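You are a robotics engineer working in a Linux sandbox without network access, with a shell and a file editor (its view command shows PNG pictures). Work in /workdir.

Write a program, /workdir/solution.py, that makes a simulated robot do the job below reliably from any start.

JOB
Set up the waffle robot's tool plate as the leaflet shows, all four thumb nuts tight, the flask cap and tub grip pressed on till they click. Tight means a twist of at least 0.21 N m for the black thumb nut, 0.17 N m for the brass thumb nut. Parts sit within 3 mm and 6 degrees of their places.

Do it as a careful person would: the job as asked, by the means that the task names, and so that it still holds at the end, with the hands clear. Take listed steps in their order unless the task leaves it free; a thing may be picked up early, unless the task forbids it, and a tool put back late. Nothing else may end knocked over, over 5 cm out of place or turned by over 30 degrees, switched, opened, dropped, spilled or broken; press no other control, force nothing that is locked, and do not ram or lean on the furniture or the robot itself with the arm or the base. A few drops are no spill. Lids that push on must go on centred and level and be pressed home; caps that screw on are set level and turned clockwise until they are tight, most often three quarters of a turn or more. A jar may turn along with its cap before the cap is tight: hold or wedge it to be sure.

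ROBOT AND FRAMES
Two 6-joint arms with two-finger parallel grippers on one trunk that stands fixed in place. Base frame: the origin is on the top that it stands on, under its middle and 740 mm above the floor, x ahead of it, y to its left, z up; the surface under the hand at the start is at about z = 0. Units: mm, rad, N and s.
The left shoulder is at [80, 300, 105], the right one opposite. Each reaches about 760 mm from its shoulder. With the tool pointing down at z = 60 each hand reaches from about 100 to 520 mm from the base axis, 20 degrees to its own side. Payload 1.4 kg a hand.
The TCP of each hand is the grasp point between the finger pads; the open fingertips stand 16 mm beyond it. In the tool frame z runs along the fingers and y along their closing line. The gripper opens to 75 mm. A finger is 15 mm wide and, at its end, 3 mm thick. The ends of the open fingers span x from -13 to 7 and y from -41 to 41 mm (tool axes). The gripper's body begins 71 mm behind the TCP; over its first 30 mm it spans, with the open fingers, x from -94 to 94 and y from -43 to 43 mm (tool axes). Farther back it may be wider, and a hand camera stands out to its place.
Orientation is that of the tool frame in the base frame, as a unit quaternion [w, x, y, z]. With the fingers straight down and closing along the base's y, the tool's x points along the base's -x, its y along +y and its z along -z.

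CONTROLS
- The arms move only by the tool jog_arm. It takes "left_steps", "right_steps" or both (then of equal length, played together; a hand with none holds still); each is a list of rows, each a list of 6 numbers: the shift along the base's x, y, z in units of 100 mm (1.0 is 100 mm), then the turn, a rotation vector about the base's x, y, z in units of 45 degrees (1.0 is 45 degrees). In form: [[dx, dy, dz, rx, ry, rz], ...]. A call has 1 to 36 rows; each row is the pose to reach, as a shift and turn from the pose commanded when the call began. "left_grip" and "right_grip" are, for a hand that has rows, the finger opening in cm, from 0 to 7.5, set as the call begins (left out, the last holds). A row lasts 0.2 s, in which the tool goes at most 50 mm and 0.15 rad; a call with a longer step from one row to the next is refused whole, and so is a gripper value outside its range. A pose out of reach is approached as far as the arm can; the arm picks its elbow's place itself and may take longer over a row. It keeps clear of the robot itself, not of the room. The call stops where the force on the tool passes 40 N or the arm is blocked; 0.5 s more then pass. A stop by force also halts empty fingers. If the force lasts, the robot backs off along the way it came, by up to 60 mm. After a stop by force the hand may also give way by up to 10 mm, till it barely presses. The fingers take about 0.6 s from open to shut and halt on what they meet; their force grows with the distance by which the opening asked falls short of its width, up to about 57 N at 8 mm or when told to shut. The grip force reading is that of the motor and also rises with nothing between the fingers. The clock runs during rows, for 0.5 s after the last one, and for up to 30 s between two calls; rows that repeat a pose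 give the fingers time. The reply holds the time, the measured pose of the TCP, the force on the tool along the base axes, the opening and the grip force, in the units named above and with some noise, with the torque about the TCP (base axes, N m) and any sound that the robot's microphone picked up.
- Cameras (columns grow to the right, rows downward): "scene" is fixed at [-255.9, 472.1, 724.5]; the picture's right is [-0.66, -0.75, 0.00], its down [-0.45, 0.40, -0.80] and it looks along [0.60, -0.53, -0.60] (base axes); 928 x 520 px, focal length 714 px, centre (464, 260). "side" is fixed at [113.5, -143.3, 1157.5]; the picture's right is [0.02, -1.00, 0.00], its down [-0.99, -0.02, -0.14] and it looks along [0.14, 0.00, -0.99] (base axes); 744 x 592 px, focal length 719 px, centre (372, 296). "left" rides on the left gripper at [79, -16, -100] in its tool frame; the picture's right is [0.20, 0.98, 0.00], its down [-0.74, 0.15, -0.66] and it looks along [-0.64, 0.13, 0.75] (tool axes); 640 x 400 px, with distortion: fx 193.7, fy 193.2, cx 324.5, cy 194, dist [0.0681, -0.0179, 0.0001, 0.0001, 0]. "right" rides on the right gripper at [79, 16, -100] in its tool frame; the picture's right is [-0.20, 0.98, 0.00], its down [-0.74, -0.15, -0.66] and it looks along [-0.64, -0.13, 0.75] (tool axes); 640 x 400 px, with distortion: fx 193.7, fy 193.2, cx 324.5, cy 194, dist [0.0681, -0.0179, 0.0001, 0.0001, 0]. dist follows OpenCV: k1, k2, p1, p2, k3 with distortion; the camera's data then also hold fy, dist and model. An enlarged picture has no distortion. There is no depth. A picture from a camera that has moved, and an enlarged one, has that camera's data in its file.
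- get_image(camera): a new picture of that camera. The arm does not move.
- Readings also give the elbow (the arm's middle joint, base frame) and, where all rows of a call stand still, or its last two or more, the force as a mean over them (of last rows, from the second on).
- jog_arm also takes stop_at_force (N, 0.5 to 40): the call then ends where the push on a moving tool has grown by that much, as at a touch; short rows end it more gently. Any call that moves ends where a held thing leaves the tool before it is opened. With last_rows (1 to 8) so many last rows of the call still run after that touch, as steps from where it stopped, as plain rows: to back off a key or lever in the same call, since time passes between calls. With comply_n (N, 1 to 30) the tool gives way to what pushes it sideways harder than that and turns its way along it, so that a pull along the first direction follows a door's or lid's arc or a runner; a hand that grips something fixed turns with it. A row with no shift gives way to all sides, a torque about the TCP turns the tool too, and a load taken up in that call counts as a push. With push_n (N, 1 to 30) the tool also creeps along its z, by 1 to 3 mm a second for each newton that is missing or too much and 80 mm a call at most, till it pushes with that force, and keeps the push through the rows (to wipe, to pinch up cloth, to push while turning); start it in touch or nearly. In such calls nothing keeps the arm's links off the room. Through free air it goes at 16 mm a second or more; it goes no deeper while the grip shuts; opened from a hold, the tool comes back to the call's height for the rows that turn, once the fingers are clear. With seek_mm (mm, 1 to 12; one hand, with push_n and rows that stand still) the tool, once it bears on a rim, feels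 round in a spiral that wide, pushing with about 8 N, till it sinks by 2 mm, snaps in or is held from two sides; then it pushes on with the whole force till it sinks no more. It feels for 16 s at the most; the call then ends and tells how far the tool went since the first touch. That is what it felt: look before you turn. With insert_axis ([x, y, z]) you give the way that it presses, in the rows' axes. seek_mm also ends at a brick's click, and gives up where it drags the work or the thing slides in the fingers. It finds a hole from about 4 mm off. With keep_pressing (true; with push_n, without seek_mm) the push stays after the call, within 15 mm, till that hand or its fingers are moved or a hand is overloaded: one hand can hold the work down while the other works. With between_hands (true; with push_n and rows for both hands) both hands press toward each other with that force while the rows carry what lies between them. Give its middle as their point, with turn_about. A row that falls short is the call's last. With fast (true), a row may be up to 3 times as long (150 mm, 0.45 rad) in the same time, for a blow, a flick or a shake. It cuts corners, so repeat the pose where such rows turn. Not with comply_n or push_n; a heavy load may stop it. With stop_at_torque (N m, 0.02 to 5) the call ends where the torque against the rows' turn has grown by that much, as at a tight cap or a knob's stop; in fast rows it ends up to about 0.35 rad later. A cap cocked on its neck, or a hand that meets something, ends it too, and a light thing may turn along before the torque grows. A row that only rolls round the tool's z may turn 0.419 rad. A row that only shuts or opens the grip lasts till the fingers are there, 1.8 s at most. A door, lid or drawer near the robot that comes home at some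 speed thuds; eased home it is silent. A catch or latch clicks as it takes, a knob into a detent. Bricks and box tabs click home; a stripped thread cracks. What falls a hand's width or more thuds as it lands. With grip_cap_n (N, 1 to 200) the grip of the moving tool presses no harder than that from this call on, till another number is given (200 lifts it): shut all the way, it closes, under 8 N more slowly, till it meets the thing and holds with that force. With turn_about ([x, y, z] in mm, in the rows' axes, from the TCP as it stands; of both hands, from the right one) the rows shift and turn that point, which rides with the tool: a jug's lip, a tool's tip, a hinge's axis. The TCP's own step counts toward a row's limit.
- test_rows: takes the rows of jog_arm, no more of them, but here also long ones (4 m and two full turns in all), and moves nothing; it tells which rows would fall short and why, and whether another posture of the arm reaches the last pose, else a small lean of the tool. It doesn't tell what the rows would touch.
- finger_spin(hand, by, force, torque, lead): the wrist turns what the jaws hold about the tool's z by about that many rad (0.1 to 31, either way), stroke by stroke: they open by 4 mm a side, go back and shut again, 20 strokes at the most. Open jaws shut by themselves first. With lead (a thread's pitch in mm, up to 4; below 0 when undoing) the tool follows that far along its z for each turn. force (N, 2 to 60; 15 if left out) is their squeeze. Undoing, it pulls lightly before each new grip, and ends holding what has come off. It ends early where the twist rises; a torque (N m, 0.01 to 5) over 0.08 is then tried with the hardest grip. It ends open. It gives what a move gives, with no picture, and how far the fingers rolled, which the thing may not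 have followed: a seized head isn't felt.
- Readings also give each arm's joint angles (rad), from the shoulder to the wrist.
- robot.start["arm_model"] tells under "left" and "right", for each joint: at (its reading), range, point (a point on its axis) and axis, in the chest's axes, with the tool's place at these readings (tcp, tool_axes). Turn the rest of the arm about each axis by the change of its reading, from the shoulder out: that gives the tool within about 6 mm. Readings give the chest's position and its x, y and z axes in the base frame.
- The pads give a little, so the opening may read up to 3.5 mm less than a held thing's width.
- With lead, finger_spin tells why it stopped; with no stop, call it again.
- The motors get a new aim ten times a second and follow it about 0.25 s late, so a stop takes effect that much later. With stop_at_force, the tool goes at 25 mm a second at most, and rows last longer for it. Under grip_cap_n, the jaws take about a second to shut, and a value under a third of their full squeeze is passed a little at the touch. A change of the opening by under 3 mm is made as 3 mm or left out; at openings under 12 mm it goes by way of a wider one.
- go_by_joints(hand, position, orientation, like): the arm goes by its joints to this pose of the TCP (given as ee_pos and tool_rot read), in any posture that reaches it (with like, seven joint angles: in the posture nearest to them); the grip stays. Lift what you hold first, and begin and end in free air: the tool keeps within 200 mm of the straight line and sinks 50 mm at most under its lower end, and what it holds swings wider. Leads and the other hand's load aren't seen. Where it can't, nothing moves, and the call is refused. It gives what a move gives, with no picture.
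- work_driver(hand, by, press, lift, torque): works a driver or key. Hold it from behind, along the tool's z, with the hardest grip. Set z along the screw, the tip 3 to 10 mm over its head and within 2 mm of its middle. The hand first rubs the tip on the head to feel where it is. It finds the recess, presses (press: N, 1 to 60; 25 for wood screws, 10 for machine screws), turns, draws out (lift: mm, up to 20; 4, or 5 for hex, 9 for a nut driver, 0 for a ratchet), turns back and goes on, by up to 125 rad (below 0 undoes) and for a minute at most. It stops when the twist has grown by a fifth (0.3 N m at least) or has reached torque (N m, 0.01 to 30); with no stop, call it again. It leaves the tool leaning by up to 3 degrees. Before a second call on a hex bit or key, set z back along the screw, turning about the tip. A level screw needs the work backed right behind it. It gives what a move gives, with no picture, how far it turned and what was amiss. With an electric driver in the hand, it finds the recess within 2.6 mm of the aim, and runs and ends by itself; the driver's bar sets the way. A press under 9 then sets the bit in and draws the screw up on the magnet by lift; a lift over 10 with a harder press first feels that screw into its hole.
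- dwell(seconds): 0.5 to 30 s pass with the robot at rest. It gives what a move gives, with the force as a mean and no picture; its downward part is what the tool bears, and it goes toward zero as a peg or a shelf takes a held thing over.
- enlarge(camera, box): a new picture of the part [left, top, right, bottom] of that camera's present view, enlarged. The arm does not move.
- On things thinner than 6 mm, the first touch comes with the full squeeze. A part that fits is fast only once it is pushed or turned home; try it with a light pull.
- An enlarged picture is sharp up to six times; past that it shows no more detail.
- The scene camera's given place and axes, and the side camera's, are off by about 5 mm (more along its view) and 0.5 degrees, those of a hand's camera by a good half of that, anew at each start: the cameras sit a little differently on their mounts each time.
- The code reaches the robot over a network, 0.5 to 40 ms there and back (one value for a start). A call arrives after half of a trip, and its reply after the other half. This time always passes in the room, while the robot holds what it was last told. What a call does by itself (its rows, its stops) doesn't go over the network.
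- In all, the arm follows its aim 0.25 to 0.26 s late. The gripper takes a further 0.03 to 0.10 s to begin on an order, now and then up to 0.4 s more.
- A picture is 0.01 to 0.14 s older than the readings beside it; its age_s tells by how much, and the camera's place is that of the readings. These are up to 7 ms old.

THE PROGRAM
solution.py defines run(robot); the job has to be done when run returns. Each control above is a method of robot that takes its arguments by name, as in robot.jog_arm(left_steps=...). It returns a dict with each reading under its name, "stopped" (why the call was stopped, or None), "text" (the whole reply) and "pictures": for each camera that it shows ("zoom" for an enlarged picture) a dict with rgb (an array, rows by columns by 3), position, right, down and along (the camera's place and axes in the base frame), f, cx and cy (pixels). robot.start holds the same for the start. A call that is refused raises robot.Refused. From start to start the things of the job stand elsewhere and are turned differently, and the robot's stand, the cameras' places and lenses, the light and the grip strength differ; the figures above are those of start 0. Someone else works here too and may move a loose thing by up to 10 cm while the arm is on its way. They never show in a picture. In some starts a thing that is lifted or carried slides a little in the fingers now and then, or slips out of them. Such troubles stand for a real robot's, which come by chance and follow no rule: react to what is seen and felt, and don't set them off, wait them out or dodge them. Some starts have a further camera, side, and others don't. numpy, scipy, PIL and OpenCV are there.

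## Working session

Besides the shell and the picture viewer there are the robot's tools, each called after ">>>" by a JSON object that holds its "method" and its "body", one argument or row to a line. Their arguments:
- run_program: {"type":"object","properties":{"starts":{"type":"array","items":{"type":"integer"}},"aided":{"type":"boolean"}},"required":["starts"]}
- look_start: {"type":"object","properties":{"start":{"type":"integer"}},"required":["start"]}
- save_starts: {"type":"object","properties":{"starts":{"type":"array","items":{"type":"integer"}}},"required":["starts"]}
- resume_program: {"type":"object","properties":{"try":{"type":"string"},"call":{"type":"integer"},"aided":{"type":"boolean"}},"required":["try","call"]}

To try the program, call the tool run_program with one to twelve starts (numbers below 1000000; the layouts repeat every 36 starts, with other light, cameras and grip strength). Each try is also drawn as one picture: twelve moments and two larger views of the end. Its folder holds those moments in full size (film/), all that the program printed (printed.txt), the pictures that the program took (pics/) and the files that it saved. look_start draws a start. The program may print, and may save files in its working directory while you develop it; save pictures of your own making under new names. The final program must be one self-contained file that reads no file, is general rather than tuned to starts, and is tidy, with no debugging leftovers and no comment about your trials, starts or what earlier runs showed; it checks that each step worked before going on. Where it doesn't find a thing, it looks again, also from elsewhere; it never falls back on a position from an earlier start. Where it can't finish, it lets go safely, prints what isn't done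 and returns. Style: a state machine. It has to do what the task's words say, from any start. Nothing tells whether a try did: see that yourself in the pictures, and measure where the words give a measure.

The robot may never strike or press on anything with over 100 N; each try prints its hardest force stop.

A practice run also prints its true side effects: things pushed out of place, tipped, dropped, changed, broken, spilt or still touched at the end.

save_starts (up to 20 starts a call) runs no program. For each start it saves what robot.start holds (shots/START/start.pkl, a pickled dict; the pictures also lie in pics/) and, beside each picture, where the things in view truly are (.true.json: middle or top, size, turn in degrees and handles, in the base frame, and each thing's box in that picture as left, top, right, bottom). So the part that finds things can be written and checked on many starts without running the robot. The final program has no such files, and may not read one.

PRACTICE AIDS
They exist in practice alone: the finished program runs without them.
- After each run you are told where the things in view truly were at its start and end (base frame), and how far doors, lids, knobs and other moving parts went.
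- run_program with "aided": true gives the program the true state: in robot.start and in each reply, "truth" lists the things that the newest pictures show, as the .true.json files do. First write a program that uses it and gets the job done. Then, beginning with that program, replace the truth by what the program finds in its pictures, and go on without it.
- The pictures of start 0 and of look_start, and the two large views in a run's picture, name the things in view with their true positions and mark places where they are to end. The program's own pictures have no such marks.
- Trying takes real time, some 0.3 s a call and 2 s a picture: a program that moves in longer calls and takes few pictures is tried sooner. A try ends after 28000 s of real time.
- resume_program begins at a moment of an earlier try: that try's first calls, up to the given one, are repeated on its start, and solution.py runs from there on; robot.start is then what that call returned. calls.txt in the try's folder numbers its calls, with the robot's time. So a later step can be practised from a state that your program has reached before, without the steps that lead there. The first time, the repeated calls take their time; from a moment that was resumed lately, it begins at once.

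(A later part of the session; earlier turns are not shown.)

>>> {"method": "run_program", "body": {
  "starts": [5,0,3,6]
}}

```text
start 5: the program ran to its end; ended at 827 s after 544 calls; force stops 0; side effects: waffle cradle is still touched; small tub is still touched; picture: runs/023_start5/film.png
truly, at the start (base frame, mm): fork dock middle [268.0, 108.0, 6.0], turned 99.0 degrees; flask holder middle [420.0, 73.0, 18.0], turned -60.0 degrees; tub cradle middle [207.0, -397.0, 8.0], turned -89.0 degrees; fork body middle [242.0, 208.0, 23.0], turned -24.0 degrees; fork skewer middle [517.0, 196.0, 6.0], turned -74.0 degrees; fork skewer middle [219.0, 302.0, 6.0], turned 54.0 degrees; fork clamp middle [453.0, 309.0, 8.0], turned 15.0 degrees; small flask middle [592.0, -467.0, 46.0], turned -80.0 degrees; small batter tub middle [197.0, -511.0, 23.0], turned -101.0 degrees; corded pull block middle [389.0, -394.0, 16.0], turned 131.0 degrees; oil brush middle [473.0, -555.0, 36.0], turned -79.0 degrees; black thumb nut middle [483.0, -177.0, 8.0], turned -155.0 degrees; black thumb nut middle [192.0, -55.0, 8.0], turned 79.0 degrees; black thumb nut middle [516.0, -56.0, 8.0], turned -64.0 degrees; brass thumb nut middle [466.0, -291.0, 8.0], turned -12.0 degrees; flask cap middle [138.0, -138.0, 9.0], turned 47.0 degrees
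truly, at the end (base frame, mm): fork dock middle [276.0, -25.0, 18.0], turned -90.0 degrees; flask holder middle [279.0, -115.0, 30.0], turned -90.0 degrees; tub cradle middle [315.0, -200.0, 20.0], turned -90.0 degrees; fork body middle [304.0, -25.0, 38.0], turned 89.0 degrees; fork skewer middle [349.0, -9.0, 32.0], turned -93.0 degrees; fork skewer middle [347.0, -47.0, 32.0], turned -93.0 degrees; fork clamp middle [304.0, -25.0, 43.0], turned -95.0 degrees; small flask middle [592.0, -467.0, 46.0], turned -80.0 degrees; small batter tub middle [343.0, -199.0, 40.0], turned -90.0 degrees; corded pull block middle [389.0, -394.0, 16.0], turned 131.0 degrees; oil brush middle [473.0, -555.0, 36.0], turned -79.0 degrees; black thumb nut middle [237.0, -115.0, 30.0], turned 43.0 degrees; black thumb nut middle [237.0, -200.0, 30.0], turned -71.0 degrees; black thumb nut middle [237.0, -25.0, 30.0], turned -42.0 degrees; brass thumb nut middle [304.0, -25.0, 59.0], turned -17.0 degrees; flask cap middle [138.0, -138.0, 9.0], turned 47.0 degrees
Not done: batter tub, flask, tub grip, flask cap, oil brush, pull block
real 790 cpu 85 MB 341

start 0: the program ran to its end; ended at 118 s after 94 calls; force stops 0; side effects: none; picture: runs/023_start0/film.png
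truly, at the start (base frame, mm): fork dock middle [314.0, 127.0, 6.0], turned 166.0 degrees; flask holder middle [141.0, -54.0, 18.0], turned -163.0 degrees; tub cradle middle [271.0, -405.0, 8.0], turned 98.0 degrees; fork body middle [505.0, -20.0, 23.0], turned 155.0 degrees; fork skewer middle [426.0, 231.0, 6.0], turned -14.0 degrees; fork skewer middle [514.0, 221.0, 6.0], turned -39.0 degrees; fork clamp middle [475.0, 112.0, 8.0], turned -95.0 degrees; small flask middle [545.0, -540.0, 46.0], turned 49.0 degrees; small batter tub middle [212.0, -540.0, 23.0], turned -19.0 degrees; corded pull block middle [476.0, -190.0, 16.0], turned -13.0 degrees; oil brush middle [542.0, -457.0, 36.0], turned -129.0 degrees; black thumb nut middle [479.0, 48.0, 8.0], turned -101.0 degrees; black thumb nut middle [216.0, 111.0, 8.0], turned 154.0 degrees; black thumb nut middle [158.0, -241.0, 8.0], turned -20.0 degrees; brass thumb nut middle [507.0, -111.0, 8.0], turned -60.0 degrees; flask cap middle [437.0, -118.0, 9.0], turned -78.0 degrees
truly, at the end (base frame, mm): fork dock middle [314.0, 127.0, 6.0], turned 166.0 degrees; flask holder middle [141.0, 18.0, 18.0], turned -154.0 degrees; tub cradle middle [315.0, -200.0, 20.0], turned -90.0 degrees; fork body middle [505.0, -20.0, 23.0], turned 155.0 degrees; fork skewer middle [426.0, 231.0, 6.0], turned -14.0 degrees; fork skewer middle [514.0, 221.0, 6.0], turned -39.0 degrees; fork clamp middle [475.0, 112.0, 8.0], turned -95.0 degrees; small flask middle [545.0, -540.0, 46.0], turned 49.0 degrees; small batter tub middle [212.0, -540.0, 23.0], turned -19.0 degrees; corded pull block middle [476.0, -190.0, 16.0], turned -13.0 degrees; oil brush middle [542.0, -457.0, 36.0], turned -129.0 degrees; black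 thumb nut middle [479.0, 48.0, 8.0], turned -101.0 degrees; black thumb nut middle [216.0, 111.0, 8.0], turned 154.0 degrees; black thumb nut middle [158.0, -241.0, 8.0], turned -20.0 degrees; brass thumb nut middle [507.0, -111.0, 8.0], turned -60.0 degrees; flask cap middle [437.0, -118.0, 9.0], turned -78.0 degrees
Not done: flask holder, fork dock, black nut of the tub cradle, black nut of the flask holder, black nut of the fork dock, fork body, left skewer, right skewer, fork clamp, brass nut, batter tub, flask, tub grip, flask cap, oil brush, pull block
real 128 cpu 27 MB 284

start 3: the program ran to its end; ended at 406 s after 255 calls; force stops 0; side effects: none; picture: runs/023_start3/film.png
truly, at the start (base frame, mm): fork dock middle [220.0, 61.0, 6.0], turned -52.0 degrees; flask holder middle [401.0, 70.0, 18.0], turned 50.0 degrees; tub cradle middle [294.0, -371.0, 8.0], turned -101.0 degrees; fork body middle [236.0, 192.0, 23.0], turned -65.0 degrees; fork skewer middle [491.0, 171.0, 6.0], turned -84.0 degrees; fork skewer middle [228.0, 362.0, 6.0], turned -14.0 degrees; fork clamp middle [377.0, 239.0, 8.0], turned 94.0 degrees; small flask middle [444.0, -579.0, 46.0], turned -15.0 degrees; small batter tub middle [234.0, -464.0, 23.0], turned -88.0 degrees; corded pull block middle [404.0, -483.0, 16.0], turned 0.0 degrees; oil brush middle [239.0, -568.0, 36.0], turned 76.0 degrees; black thumb nut middle [538.0, -17.0, 8.0], turned 177.0 degrees; black thumb nut middle [497.0, -224.0, 8.0], turned 151.0 degrees; black thumb nut middle [431.0, -82.0, 8.0], turned -126.0 degrees; brass thumb nut middle [543.0, -85.0, 8.0], turned 127.0 degrees; flask cap middle [434.0, -144.0, 9.0], turned -103.0 degrees
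truly, at the end (base frame, mm): fork dock middle [276.0, -25.0, 18.0], turned -90.0 degrees; flask holder middle [279.0, -115.0, 30.0], turned -90.0 degrees; tub cradle middle [314.0, -200.0, 20.0], turned -90.0 degrees; fork body middle [236.0, 192.0, 23.0], turned -65.0 degrees; fork skewer middle [491.0, 171.0, 6.0], turned -84.0 degrees; fork skewer middle [228.0, 362.0, 6.0], turned -14.0 degrees; fork clamp middle [377.0, 239.0, 8.0], turned 94.0 degrees; small flask middle [444.0, -579.0, 46.0], turned -15.0 degrees; small batter tub middle [234.0, -464.0, 23.0], turned -88.0 degrees; corded pull block middle [404.0, -483.0, 16.0], turned 0.0 degrees; oil brush middle [239.0, -568.0, 36.0], turned 76.0 degrees; black thumb nut middle [471.0, -69.0, 8.0], turned 164.0 degrees; black thumb nut middle [237.0, -115.0, 30.0], turned 141.0 degrees; black thumb nut middle [237.0, -200.0, 30.0], turned -74.0 degrees; brass thumb nut middle [543.0, -85.0, 8.0], turned 127.0 degrees; flask cap middle [434.0, -144.0, 9.0], turned -103.0 degrees
Not done: black nut of the fork dock, fork body, left skewer, right skewer, fork clamp, brass nut, batter tub, flask, tub grip, flask cap, oil brush, pull block
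real 397 cpu 54 MB 455

start 6: the program ran to its end; ended at 849 s after 598 calls; force stops 0; side effects: tub grip is still touched; picture: runs/023_start6/film.png
truly, at the start (base frame, mm): fork dock middle [144.0, 447.0, 6.0], turned -61.0 degrees; flask holder middle [374.0, 295.0, 18.0], turned -99.0 degrees; tub cradle middle [188.0, -171.0, 8.0], turned -91.0 degrees; fork body middle [246.0, 315.0, 23.0], turned -111.0 degrees; fork skewer middle [477.0, 19.0, 6.0], turned -175.0 degrees; fork skewer middle [399.0, 397.0, 6.0], turned -91.0 degrees; fork clamp middle [525.0, 453.0, 8.0], turned -28.0 degrees; small flask middle [305.0, -401.0, 46.0], turned -87.0 degrees; small batter tub middle [284.0, -260.0, 23.0], turned -81.0 degrees; corded pull block middle [363.0, -168.0, 16.0], turned -152.0 degrees; oil brush middle [425.0, -137.0, 36.0], turned -177.0 degrees; black thumb nut middle [251.0, 518.0, 8.0], turned -35.0 degrees; black thumb nut middle [181.0, 69.0, 8.0], turned -6.0 degrees; black thumb nut middle [524.0, 241.0, 8.0], turned 42.0 degrees; brass thumb nut middle [477.0, -205.0, 8.0], turned -40.0 degrees; flask cap middle [492.0, 189.0, 9.0], turned 4.0 degrees
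truly, at the end (base frame, mm): fork dock middle [276.0, 175.0, 18.0], turned -90.0 degrees; flask holder middle [278.0, 85.0, 30.0], turned -90.0 degrees; tub cradle middle [315.0, 0.0, 20.0], turned -90.0 degrees; fork body middle [304.0, 175.0, 38.0], turned 89.0 degrees; fork skewer middle [347.0, 154.0, 32.0], turned -93.0 degrees; fork skewer middle [349.0, 192.0, 32.0], turned -93.0 degrees; fork clamp middle [304.0, 175.0, 43.0], turned -94.0 degrees; small flask middle [306.0, 85.0, 62.0], turned 137.0 degrees; small batter tub middle [343.0, 1.0, 39.0], turned -90.0 degrees; corded pull block middle [363.0, -168.0, 16.0], turned -152.0 degrees; oil brush middle [425.0, -137.0, 36.0], turned -177.0 degrees; black thumb nut middle [237.0, 175.0, 30.0], turned -55.0 degrees; black thumb nut middle [237.0, 0.0, 30.0], turned -17.0 degrees; black thumb nut middle [237.0, 85.0, 30.0], turned -47.0 degrees; brass thumb nut middle [304.0, 175.0, 59.0], turned 44.0 degrees; flask cap middle [492.0, 189.0, 9.0], turned 4.0 degrees
Not done: tub grip, flask cap, oil brush, pull block
real 817 cpu 84 MB 362
```

```bash
cd /workdir; ls; wc -l src/*.py dev/*.py; cat solution.py; cat dev/cfg.json; cat tmp/lg.sh
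```

```text
dev
pics
runs
shots
solution.py
src
start0
tmp
    92 src/a_geometry.py
    82 src/b_kinematics.py
   350 src/c_shapes.py
   276 src/d_views.py
   132 src/e_parts.py
   293 src/f_world.py
   243 src/g_finder.py
   284 src/h_planner.py
   212 src/i_rig.py
   297 src/j_job.py
    34 dev/arm0.py
    35 dev/cal0.py
    44 dev/data.py
    29 dev/fing0.py
    43 dev/fing1.py
    61 dev/fit0.py
    22 dev/fit1.py
    45 dev/hand0.py
   111 dev/hooks.py
    60 dev/kin.py
    68 dev/mod0.py
    26 dev/rect.py
   159 dev/vis.py
  2998 total
import sys
sys.path.insert(0,'/workdir/dev')
from hooks import run
{"keep":0}
#!/bin/bash
cat /workdir/runs/$1*/log.txt | cut -c1-${2:-250} | sed 's/jog_ar //' | paste -sd' ' | sed 's/\[[0-9]*|[0-9]*s\] *at/ at/g; s/\[\([0-9]*\)|[0-9]*s\] */\n\1 /g'
```

```bash
cd /workdir; cat src/j_job.py
```

```text
from i_rig import *

# --------------------------------------------------------------------------------------- job

# Postures (of the right arm, in degrees) from which the hand's camera looks down on the table.
LOOKOUTS = ((25, 0, -10, -6, 20, -90), (15, 10, -20, -6, -20, 90), (-30, 0, -10, -6, -20, 90),
            (5, -14, 0, -6, 0, 0))
MORE_LOOKOUTS = ((55, 10, -20, -6, 0, 0), (-20, 15, -25, -6, 0, 0), (-65, 0, -10, -6, 0, 0),
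                 (50, 0, -10, -6, -20, 90), (-60, 0, -10, -6, 20, -90), (20, 20, -30, -6, 0, 0))
TABLE_POINTS = AREA[20:-10:10, 35:-35:10].reshape(-1, 3) + 10 * Z


def corners_of(shape, pose, margin):
    points = apply(pose, np.vstack(shape.solids))
    return (points[:, None] + margin * np.r_[np.eye(3), -np.eye(3)]).reshape(-1, 3)


class Job:
    """The state machine. Each state is a method that returns the next one."""

    def __init__(self, robot):
        self.rig = Rig(robot)
        self.world = self.rig.world
        self.steps = list(leaflet_steps())
        self.grasps = {kind: Grasps(kind) for kind in KINDS.values() if kind.pinches}
        self.body = self.hand = self.move = self.stroke = None
        self.tries, self.probes, self.hover, self.strokes, self.drags = 0, 0, 0.0, 0, []

    def run(self):
        state = self.survey
        while state:
            try:
                state = state()
            except Slipped:
                state = self.lose_load
            except Blocked:
                state = self.give_up

    # -- what the states share

    @property
    def step(self):
        return self.steps[0]

    @property
    def base(self):
        return self.world.named(self.step.base)[0]

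    def goal(self):
        return self.base.local @ shift(*self.step.seat)

    def target(self):
        """Where the present move is to leave the part."""
        return self.goal() @ self.move.target if self.move.final else self.move.target

    def grasp_pose(self):
        pose, move = self.body.local, self.move
        return skewed(pose @ move.grasp, pose @ move.centre[:, None], move.skew)

    def placing_pose(self, height):
        """The tool's pose with the part so high over its target."""
        return shift(z=height) @ self.target() @ inv(self.body.local)

    def height(self):
        return (self.world.pose(self.body) - self.target())[2, 3]

    def placed(self, height=0.0):
        """Whether the part is in its place, or at most so high over it."""
        pose, goal = self.body.local, self.goal()
        error = (pose - goal)[:3, 3]
        return (norm(error[:2]) < 2.2 and -3 < error[2] < height + 2
                and self.body.kind.mismatch(pose, goal)[1] < 4.5 * DEG)

    def on_nut(self):
        """The tool's poses in a stroke on the nut."""
        return shift(*self.goal()[:2, 3], self.body.local[2, 3]) @ self.stroke

    def turn_back(self):
        """Lets go of the nut, returns to the stroke's start and sees how far down it is."""
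        poses, tool = self.on_nut(), self.world.tool(self.hand)
        nearest = norm(rotvec(inv(tool) @ poses)).argmin()
        self.rig.trace(self.hand, poses[nearest::-1], 8, 0.38, opening=self.body.kind.core[0] + 12, fast=True)
        self.world.loosen(self.body, spread(0.05, 0.4, 0.05, 0))
        self.inspect()

    def look_round(self, camera, bar):
        if camera in SIDES:
            eye = (self.world.tool(camera) @ self.world.mount(camera))[:3, 3]
            points, focal = TABLE_POINTS[norm((TABLE_POINTS - eye)[:, :2]) < 480], 500
            local = apply(inv(self.world.tool(camera) @ self.world.mount(camera)), points)
            points = points[local[:, 1] < 0.4 * local[:, 2]]
        else:
            points, focal = TABLE_POINTS, 1.25 * norm(self.rig.lenses[camera]['position'] - 330 * X)
        view = self.rig.look(camera, points, focal)
        if view:
            scan(self.world, view, bar)

    def inspect(self, *more):
        """Takes a close picture of the part. Tells whether it is there."""
        shape = self.body.kind.shape
        points = [corners_of(shape, pose, 14) for pose in (self.world.pose(self.body), *more)]
        view = self.rig.look(self.hand, np.vstack(points))
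        return bool(view) and self.world.observe(view).get(self.body, 0) >= self.body.kind.support

    # -- the states

    def survey(self):
        rig, world = self.rig, self.world
        for hand in SIDES:
            rig.park(hand)
        for camera in rig.fixed_cameras:
            self.look_round(camera, 1.4)
        for lookouts, bar in ((LOOKOUTS, 1.4), (MORE_LOOKOUTS, 1.3)):
            for hand in SIDES:
                for count, lookout in enumerate(lookouts):
                    if world.missing() or lookouts is LOOKOUTS and count < 3:
                        rig.swing(hand, posture(hand, lookout))
                        self.look_round(hand, bar)
        return self.choose

    def choose(self):
        if not self.steps:
            return self.finish
        self.tries += 1
        if self.tries > 8:
            return self.give_up
        bodies = [body for body in self.world.named(self.step.part) if body.local is not None and not body.fitted]
        if not bodies:
            return self.give_up
        for self.body in sorted(bodies, key=lambda body: (body is not self.body, norm((body.local - self.goal())[:2, 3]))):
            if self.step.lead and self.placed(self.step.bearing):
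                return self.reach_nut
            self.move = plan_move(self.world, self.body, self.step, self.goal(), self.grasps[self.body.kind])
            if self.move:
                self.hand, self.body.local = self.move.hand, self.body.local @ self.move.twin
                return self.approach
        return self.give_up

    def approach(self):
        rig, hand, body = self.rig, self.hand, self.body
        top = apply(body.local, np.vstack(body.kind.shape.solids))[:, 2].max()
        above = np.clip(top + 25 - self.grasp_pose()[2, 3], 30, 60)
        rig.travel(hand, self.grasp_pose(), above)
        rig.open(hand, approach_opening(self.move.width, self.move.skew))
        self.world.loosen(body, spread(0.3, 0, 0, 0.5) * body.kind.freedom)
        if not self.inspect():
            return self.give_up
        rig.glide(hand, shift(z=10) @ self.grasp_pose())
        if not self.inspect():
            return self.give_up
        return self.grasp

    def grasp(self):
        rig, hand, body, move = self.rig, self.hand, self.body, self.move
        rig.settle(hand, shift(z=4) @ self.grasp_pose(), 0.8)
        rig.glide(hand, self.grasp_pose(), touching=True)
        rig.shut(hand, body.kind.squeeze)
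        if not move.width - 4.5 < rig.gap(hand) < move.width + 2 + 30 * abs(move.skew):
            return self.give_up
        tool = self.world.tool(hand)
        pose, centre = body.local, (body.local @ move.centre)[:3]
        closing = (pose @ move.grasp)[:3, 1]
        squeezed = np.r_[tool[:3, 1] * ((tool[:3, 3] - centre) @ tool[:3, 1]), np.cross(closing, tool[:3, 1])]
        doubt = np.r_[0.4, 0.3, 0.3, np.array([0.6, 1, 0.6]) * DEG + abs(move.skew) / 2]
        self.world.take(body, hand, about(centre, squeezed) @ pose, doubt)
        body.width = move.width
        rig.rise(hand, 8)
        self.inspect()
        return self.carry

    def carry(self):
        rig, hand = self.rig, self.hand
        travel = self.step.travel if self.move.final else 0
        rig.travel(hand, self.placing_pose(travel + 5), 8)
        self.world.loosen(self.body, spread(0.15, 0.15, 0.3, 0.3))
        if not self.inspect(self.target()):
            return self.give_up
        self.hover, self.probes = travel + 2, 0
        return self.align if self.move.final else self.set_down

    def set_down(self):
        self.rig.glide(self.hand, self.placing_pose(4))
        self.rig.glide(self.hand, self.placing_pose(-0.5), 2, touching=True)
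        return self.release

    def align(self):
        self.probes += 1
        if self.probes > 16:
            return self.give_up
        for _ in range(2):
            self.rig.glide(self.hand, self.placing_pose(self.hover), touching=self.hover < self.step.travel)
            self.inspect(self.target())
            error = twist_between(self.world.pose(self.body), self.target())
            if norm(error[:2]) < 1.2 and norm(error[3:]) < DEG:
                break
        return self.insert

    def insert(self):
        rig, hand, step = self.rig, self.hand, self.step
        radius, angle = 0.3 * np.sqrt(max(self.probes - 2, 0)), 2.4 * self.probes
        aside = shift(radius * np.cos(angle), radius * np.sin(angle))
        end = step.bearing - 2
        for height in np.r_[np.arange(self.hover - 7.5, end + 3, -7), end]:
            rig.glide(hand, aside @ self.placing_pose(height), 3, touching=True)
            if self.height() > height + 2.8:
                self.hover = min(self.height() + 3.5, step.travel + 2)
                return self.align
        return self.press if step.clicks else self.release

    def press(self):
        rig, hand = self.rig, self.hand
        clicks = rig.clicks
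        for height in self.height() - np.arange(3, 19, 3):
            rig.glide(hand, self.placing_pose(height), 2, touching=True)
            if rig.clicks > clicks:
                rig.glide(hand, self.placing_pose(self.height()), 3, touching=True)
                return self.release
        return self.give_up

    def release(self):
        pose = self.world.pose(self.body)
        if self.move.final:
            height = self.step.bearing if self.step.lead else 0
            self.world.put(self.body, shift(z=height) @ self.target(), spread(0.5, 0.7, 0.5, 1), self.base)
        else:
            self.world.put(self.body, self.world.settled(self.body.kind, pose), spread(1.5, 0.1, 0.1, 2))
        self.rig.open(self.hand, release_opening(self.move.width))
        self.rig.rise(self.hand, 28)
        if not self.inspect():
            return self.give_up
        return self.check if self.move.final and not self.step.lead else self.choose

    def reach_nut(self):
        rig, body = self.rig, self.body
        self.hand, self.stroke = plan_stroke(self.world, body, self.goal()[:3, 3])
        rig.travel(self.hand, self.on_nut()[0], 25)
        rig.open(self.hand, body.kind.core[0] + 12)
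        self.inspect()
        rig.settle(self.hand, self.on_nut()[0], 1.5)
        self.strokes, self.drags = 0, []
        return self.run_down

    def run_down(self):
        rig, hand, body = self.rig, self.hand, self.body
        self.strokes += 1
        if self.strokes > 20:
            return self.give_up
        drops = np.arange(len(self.stroke)) * self.step.lead / 72
        poses = [shift(z=-drop) @ pose for drop, pose in zip(drops, self.on_nut())]
        free = rig.trace(hand, poses, 8, 0.38, touching=True, opening=0, grip_cap_n=26, stop_at_torque=0.1,
                         fast=True)
        drag = rig.reply[hand + '_moment'][2]
        if free:
            body.local = shift(z=-drops[-1]) @ body.local
            self.drags.append(drag)
        self.turn_back()
        return self.run_down if free and drag < np.median(self.drags) + 0.1 else self.tighten

    def tighten(self):
        rig, hand, twists = self.rig, self.hand, [0, 0]
        rig.shut(hand, self.body.kind.squeeze)
        for pose in self.on_nut()[1:15]:
            rig.glide(hand, pose, touching=True)
            twists.append(rig.reply[hand + '_moment'][2] - np.median(self.drags or [0.1]))
            if min(twists[-2:]) > 1.5 * self.step.twist:
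                break
        if min(twists[-2:]) < 1.25 * self.step.twist:
            self.turn_back()
            return self.run_down
        rig.open(hand, self.body.kind.core[0] + 12)
        rig.rise(hand, 28)
        self.inspect()
        return self.check

    def check(self):
        body = self.body
        if not self.placed():
            return self.choose
        twins = body.local @ body.kind.symmetries
        body.local = twins[norm(rotvec(inv(self.goal()) @ twins)).argmin()]
        body.fitted, self.tries = True, 0
        self.steps.pop(0)
        return self.choose

    def lose_load(self):
        return self.give_up

    def give_up(self):
        print('Not done:', ', '.join(step.label for step in self.steps))

    def finish(self):
        for hand in SIDES:
            self.rig.park(hand)


def run(robot):
    Job(robot).run()
```

```bash
cd /workdir; cat src/i_rig.py; cat dev/hooks.py
```

```text
from h_planner import *

# --------------------------------------------------------------------------------------- rig

ROW_UNITS = np.repeat([100.0, np.pi / 4], 3)
DEAD_BANDS = np.array([0.05, 0.12, 0.1, 0.15, 0.19, 0.26]) * DEG
PARK = (-60, -8, -18, -8, 0, 0)


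class Slipped(Exception):
    """The load has left the fingers."""


class Blocked(Exception):
    """A move through what should be free air was stopped."""


def posture(hand, degrees):
    """Joint readings from those of the right arm, in degrees."""
    return np.array(degrees) * DEG * (1 if hand == 'right' else np.array([-1, 1, 1, 1, -1, -1]))


def distorted(picture, rays):
    """The pixels of a camera at which rays (x / z and y / z) arrive."""
    k1, k2 = picture.get('dist', (0, 0))[:2]
    square = np.minimum((rays ** 2).sum(-1, keepdims=True), 3.5)
    return rays * (1 + k1 * square + k2 * square ** 2) * picture['f'] + (picture['cx'], picture['cy'])


class Servo:
    """Leads an arm's commands so that its soft, sticky joints end at the readings asked for.

    Each joint trails its command by a sag and, along its way, by a dead band. Both are learnt.
    """

    def __init__(self, hand, pose):
        self.hand, self.command, self.ways = hand, pose, np.zeros(6)
        self.trails = np.c_[np.zeros(6), DEAD_BANDS]
        self.cov = np.array([np.diag([0.3 * DEG, 0.4 * band]) ** 2 for band in DEAD_BANDS])

    def lead(self, start, rows):
        """The poses to command for rows of joint readings."""
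        poses = []
        for before, joints in zip([start, *rows], rows):
            self.ways = np.clip(self.ways + (joints - before) / (0.06 * DEG), -1, 1)
            self.cov[:, 0, 0] += (0.012 * DEG) ** 2 + (0.3 * DEG) ** 2 * norm(joints - before)
            poses.append(tool_pose(self.hand, joints + self.trails[:, 0] + self.trails[:, 1] * self.ways))
        return poses

    def learn(self, joints):
        """Takes in the readings at the end of a move through free air."""
        shares = np.c_[np.ones(6), self.ways]
        misses = solve_joints(self.hand, self.command)[0] - joints - (shares * self.trails).sum(1)
        shared = np.einsum('jab,jb->ja', self.cov, shares)
        gains = shared / ((shared * shares).sum(1, keepdims=True) + (0.07 * DEG) ** 2)
        self.trails += gains * misses[:, None]
        self.trails[:, 1] = np.clip(self.trails[:, 1], 0, 3 * DEAD_BANDS)
        self.cov -= gains[:, :, None] * shared[:, None]

    def restart(self, pose):
        """After a stop, the robot goes on from its measured pose."""
        self.command, self.ways = pose, np.zeros(6)
        self.cov[:, 0, 0] += (0.2 * DEG) ** 2


class Rig:
    """The robot's arms and cameras, kept in step with the world."""

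    def __init__(self, robot):
        self.robot, self.reply, self.lenses = robot, robot.start, robot.start['pictures']
        self.fixed_cameras = [camera for camera in self.lenses if camera not in SIDES]
        self.servos = {hand: Servo(hand, read_pose(robot.start, hand)) for hand in SIDES}
        self.camera_shifts = {hand: [] for hand in SIDES}
        self.world = World(self.fixed_cameras, {hand: self.readings(hand) for hand in SIDES})
        self.fingers_seen, self.parked, self.clicks = set(), set(), 0

    def gap(self, hand):
        return self.reply[hand + '_finger_gap']

    def readings(self, hand):
        return solve_joints(hand, read_pose(self.reply, hand))[0]

    def load(self, hand):
        return next((body for body in self.world.found() if body.hand == hand), None)

    def note(self, reply):
        """Takes in the readings and sounds of a reply."""
        self.reply = reply
        self.clicks += 'click' in reply['text']
        for hand in SIDES:
            self.world.follow(hand, self.readings(hand))

    def play(self, hand, rows, touching=False, opening=None, **options):
        """Takes an arm through rows of joint readings. Tells whether it got to their end."""
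        self.parked.discard(hand)
        servo = self.servos[hand]
        commands = servo.lead(self.world.joints[hand], rows)
        if opening is not None:
            options[hand + '_grip'] = float(opening) / 10
            commands.insert(0, servo.command)
        for call in np.array_split(commands, (len(commands) + 35) // 36):
            options[hand + '_steps'] = [(twist_between(servo.command, each) / ROW_UNITS).tolist()
                                        for each in call]
            self.note(self.robot.jog_arm(**options))
            servo.command, stopped, load = call[-1], self.reply['stopped'], self.load(hand)
            if stopped:
                servo.restart(read_pose(self.reply, hand))
            if load and self.gap(hand) < load.width - 6:
                raise Slipped
            if stopped:
                if not touching:
                    raise Blocked
                return False
        if not touching:
            servo.learn(self.readings(hand))
        return True

    def follow(self, hand, way, stride, sweep, **options):
        """Goes through a list of joint readings in rows of at most so many mm and rad."""
        way = np.r_[[self.world.joints[hand]], way]
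        fine = np.vstack([np.linspace(start, end, int(abs(end - start).max() / 0.04) + 1, endpoint=False)
                          for start, end in zip(way, way[1:])] + [way[-1]])
        poses = [tool_pose(hand, joints) for joints in fine]
        twists = np.array([twist_between(*pair) for pair in zip(poses, poses[1:])])
        marks = np.r_[0, np.cumsum(np.maximum(norm(twists[:, :3]) / stride, norm(twists[:, 3:]) / sweep))]
        paces = np.ones(int(marks[-1]) + 1)
        if marks[-1] > 3 and stride > 15:
            paces = np.r_[0.3, 0.6, paces[2:], 0.6, 0.35, 0.15]
        rows = np.array([np.interp(np.cumsum(paces) / paces.sum() * marks[-1], marks, joint)
                         for joint in fine.T]).T
        return self.play(hand, rows, **options)

    def trace(self, hand, poses, stride=8, sweep=0.08, **options):
        """Takes the tool through true poses that lie close together."""
        return self.follow(hand, [self.world.readings_for(hand, pose) for pose in poses], stride, sweep,
                           **options)

    def glide(self, hand, pose, stride=8, **options):
        return self.trace(hand, [pose], stride, **options)

    def settle(self, hand, pose, within):
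        """Glides to a true pose and works off what the joints' friction leaves."""
        for _ in range(3):
            self.glide(hand, pose)
            error = twist_between(self.world.tool(hand), pose)
            if norm(error[:2]) < within and abs(error[2]) < 1.5 and norm(error[3:]) < 1.5 * within * DEG:
                break

    def rise(self, hand, height, **options):
        """Takes the tool straight up, leaning it where the arm needs that."""
        heights = np.linspace(0, height, int(height / 8) + 2)[1:]
        self.trace(hand, raised(self.world, hand, self.world.tool(hand)[None], heights)[0][0], **options)

    def swing(self, hand, joints):
        """Takes an arm over everything to new joint readings, with the other arm out of the way."""
        for other in SIDES:
            if other != hand:
                self.park(other)
        way = plan_way(self.world, hand, joints, self.gap(hand))
        self.follow(hand, way, *((22, 0.11) if self.load(hand) else (32, 0.13)))

    def travel(self, hand, pose, above):
        self.swing(hand, raised(self.world, hand, pose[None], [above])[1][0, 0])

    def park(self, hand):
        if hand not in self.parked:
            self.follow(hand, plan_way(self.world, hand, posture(hand, PARK), self.gap(hand)), 36, 0.13)
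            self.parked.add(hand)

    def open(self, hand, opening):
        self.play(hand, [], True, opening)

    def shut(self, hand, force):
        self.play(hand, [], True, 0, grip_cap_n=force)

    def look(self, camera, points, focal=0.0):
        """A view of some points: one enlarged picture, or several for at least this focal length."""
        lens, world = self.lenses[camera], self.world
        size = np.array(lens['rgb'].shape[1::-1])
        pose = world.tool(camera) @ world.mount(camera) if camera in SIDES else picture_pose(lens)
        local = apply(inv(pose), points)
        rays = local[local[:, 2] > 25, :2] / local[local[:, 2] > 25, 2:]
        rays = rays[(abs(distorted(lens, rays) - size / 2) < size / 2).all(1)]
        if not len(rays):
            return None
        low, high = rays.min(0), rays.max(0)
        span = size / (focal or min(6 * lens['f'], *(size / (high - low + 1e-3))))
        counts = np.ceil((high - low) / span * 1.03 if focal else np.ones(2)).astype(int)
        whole = self.robot.get_image(camera=camera)['pictures'][camera] if counts.max() > 1 else None
        tiles = []
        for place in grid(*[np.linspace(0, 1, count) if count > 1 else [0.5] for count in counts]):
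            start = low + (high - low - span) * place
            if ((rays >= start) & (rays <= start + span)).all(1).any():
                pixels = np.clip(distorted(lens, start + span * grid((0, 1), (0, 1))), 0, size)
                box = [*pixels.min(0).tolist(), *pixels.max(0).tolist()]
                tiles.append(self.robot.enlarge(camera=camera, box=box)['pictures']['zoom'])
        return self._view(camera, stitch(whole, tiles) if whole else tiles[0])

    def _view(self, camera, picture):
        view, world = View(camera, picture), self.world
        if camera in SIDES:
            tool, shifts = view.given @ inv(camera_mount(camera)), self.camera_shifts[camera]
            shifts.append(read_pose(self.reply, camera)[:3, 3] - tool[:3, 3])
            view.joints = solve_joints(camera, shift(*np.median(shifts, 0)) @ tool)[0]
            world.follow(camera, view.joints)
            if camera not in self.fingers_seen and self.gap(camera) > OPEN - 1 and world.observe_fingers(view):
                self.fingers_seen.add(camera)
            back, half = inv(world.mount(camera)), self.gap(camera) / 2
            view.screens = [(PALM, back), *[(FINGERS[side], back @ shift(y=side * half)) for side in FINGERS]]
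        world.aim(view)
        block_robot(view, {hand: world.links(hand) for hand in SIDES})
        return view
"""Development wrapper: logs calls, states and annotated views; supports resuming."""
import sys,os,time,pickle,json,traceback,copy,re
os.environ.setdefault('OMP_NUM_THREADS','1')
sys.path[:0]=['/workdir/src','/workdir/dev']
import j_job
from j_job import *
from data import draw
from PIL import Image
CFG=json.load(open('/workdir/dev/cfg.json'))
T0=time.time();LOG=None;N=[0];V=[0]
def log(*a):
    LOG.write('[%d|%ds] '%(N[0],time.time()-T0)+' '.join(str(x) for x in a)+'\n');LOG.flush()
def f(v,d=1): return '['+' '.join('%.*f'%(d,x) for x in v)+']'
def tw(t): return f(t[:3])+f(t[3:]/DEG)
STD=re.compile(r'^(t|(left|right)_[a-z_ ]+|chest [a-z]+|(left|right) joints allow.*):')
class Proxy:
    def __init__(s,r): s.r=r;s.start=r.start;s.Refused=r.Refused
    def __getattr__(s,n):
        if n.startswith('__'): raise AttributeError(n)
        def call(**k):
            N[0]+=1
            r=getattr(s.r,n)(**k)
            if n not in('enlarge','get_image'):
                h=k.get('hand') or ('left' if 'left_steps' in k else 'right')
                extra=' | '.join(l for l in r['text'].split('\n') if l and not STD.match(l))
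                o={a:(round(b,2) if isinstance(b,float) else b) for a,b in k.items() if not a.endswith('steps') and a!='hand'}
                rows=k.get(h+'_steps')
                if h+'_ee_pos' in r: log('   ',n[:6],h[0],len(rows) if rows else '',f(np.array(rows[-1][:3])*100) if rows else '',o or '','->',f(r[h+'_ee_pos']),'F',f(r[h+'_force'],0),'M',f(r[h+'_moment'],2),'gap',r[h+'_finger_gap'],r[h+'_gripper_force'],(r['stopped'] or '')[:90],extra[:60] if r['stopped'] else extra,'t%d'%r['t'])
                else: log('   ',n,r['text'][:400])
                if r.get('truth'): TRUTH[:]=r['truth']
            return r
        return call
TRUTH=[]
_obs=World.observe
def observe(w,v):
    S=_obs(w,v);V[0]+=1
    log('  view',V[0],v.camera,' '.join('%s %.2f'%(b.kind.name,s) for b,s in S.items()))
    if CFG.get('pics',1):
        im=draw(w,v,1);Image.fromarray(im).save('v%03d.jpg'%V[0],quality=85)
    if CFG.get('keep'): pickle.dump((v.camera,v.rgb,v.given,v.focal,v.centre,v.pose,v.screens and [m for _,m in v.screens],[(b.kind.name,w.pose(b),b.hand) for b in w.found()]),open('v%03d.pkl'%V[0],'wb'))
    J=JOB[0]
    if J.body is not None and J.move is not None and J.body.hand and J.steps: log('      held err',tw(twist_between(J.target(),w.pose(J.body))),'slide',tw(twist_between(inv(J.move.grasp),J.body.local)))
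    return S
World.observe=observe
_abs=World._absorb
def absorb(w,v,b,fit,gate):
    r=_abs(w,v,b,fit,gate)
    if not r and fit.support>0.6: log('      gated',b.kind.name,'%.2f %d/%d'%(fit.support,w.surprise,gate))
    return r
World._absorb=absorb
_play=Rig.play
def play(rig,hand,rows,*a,**k):
    try: return _play(rig,hand,rows,*a,**k)
    finally:
        if len(rows): log('      at',f((read_pose(rig.reply,hand)-tool_pose(hand,rows[-1]))[:3,3]))
Rig.play=play
JOB=[None]
class P(pickle.Pickler):
    def persistent_id(s,o):
        if isinstance(o,Kind): return ('kind',o.name)
        if isinstance(o,Proxy): return ('robot',)
        if isinstance(o,Grasps): return ('grasps',o.kind.name)
class U(pickle.Unpickler):
    def persistent_load(s,p):
        if p[0]=='robot': return s.robot
        k=KINDS.get(p[1],OPEN_FINGERS)
        return k if p[0]=='kind' else Grasps(k)
def save(J,name):
    with open('s%04d_%s.pkl'%(N[0],name),'wb') as o: P(o).dump((J,V[0]))
def wrap(name):
    fn=getattr(Job,name)
    def state(J,*a):
        if not a:
            with open('s%04d_%s.pkl'%(N[0],name),'wb') as o: P(o).dump((J,V[0])) if name in CFG.get('save',['choose','align','press','lose_load','search']) else None
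            if not os.path.getsize(o.name): os.remove(o.name)
        m=J.move;info=''
        if name=='approach':
            T=J.grasp_pose();info='%s %s w%d tilt %d skew %d at %s -> %s'%(J.body.kind.name,m.hand,m.width,np.degrees(np.arcsin(-T[2,0])),m.skew/DEG,f(J.body.local[:3,3],0),'final' if m.final else f(m.target[:3,3],0))
        if name=='choose' and J.steps:
            info='%s try %d missing %s'%(J.step.label,J.tries,[b.kind.name for b in J.world.missing()])
            if J.step.label==CFG.get('stop'): log('STOP');return None
        if name in('release','press','insert') and J.body.hand: info=tw(twist_between(J.target(),J.world.pose(J.body)))
        if name in('check','run_down','tighten','reach_nut'): info=f((J.body.local-J.goal())[:3,3])+' %.1f'%(J.body.kind.mismatch(J.body.local,J.goal())[1]/DEG)
        log(name.upper(),info)
        try: r=fn(J,*a)
        except (Slipped,Blocked) as e: log('!!',type(e).__name__);raise
        return r
    def outer(J,*a):
        return state(J,*a)
    outer.__name__=name
    setattr(Job,name,outer)
src=open('/workdir/src/j_job.py').read()
STATES=re.findall(r'def (\w+)\(self\)',src[src.index('# -- the states'):])
for n in STATES:
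    if n not in CFG.get('nolog',[]): wrap(n)
def run(robot):
    global LOG,T0
    LOG=open('log.txt','w');T0=time.time();N[0]=V[0]=0;R=Proxy(robot)
    try:
        if CFG.get('resume') and robot.start.get('t',0)>0:
            u=U(open('/workdir/runs/'+CFG['resume'],'rb'));u.robot=R;J,V[0]=u.load();JOB[0]=J
            m=re.search(r's(\d+)_(\w+)\.pkl',CFG['resume']);N[0]=int(m[1]);first=getattr(J,CFG.get('state') or m[2])
            if CFG.get('fresh_steps',1): J.steps=[s for s in leaflet_steps() if s.label in [x.label for x in J.steps]]
            if CFG.get('script'): exec(open(CFG['script']).read(),dict(globals(),J=J,R=R));return
            J.survey=first;J.run()
        else:
            J=JOB[0]=Job(R)
            if CFG.get('skip'): J.steps=[s for s in J.steps if not any(k in s.label for k in CFG['skip'])]
            J.run()
    except Exception: log(traceback.format_exc());print(traceback.format_exc()[-900:])
    import resource;print('real',round(time.time()-T0),'cpu',round(time.process_time()),'MB',resource.getrusage(0).ru_maxrss//1024)
```

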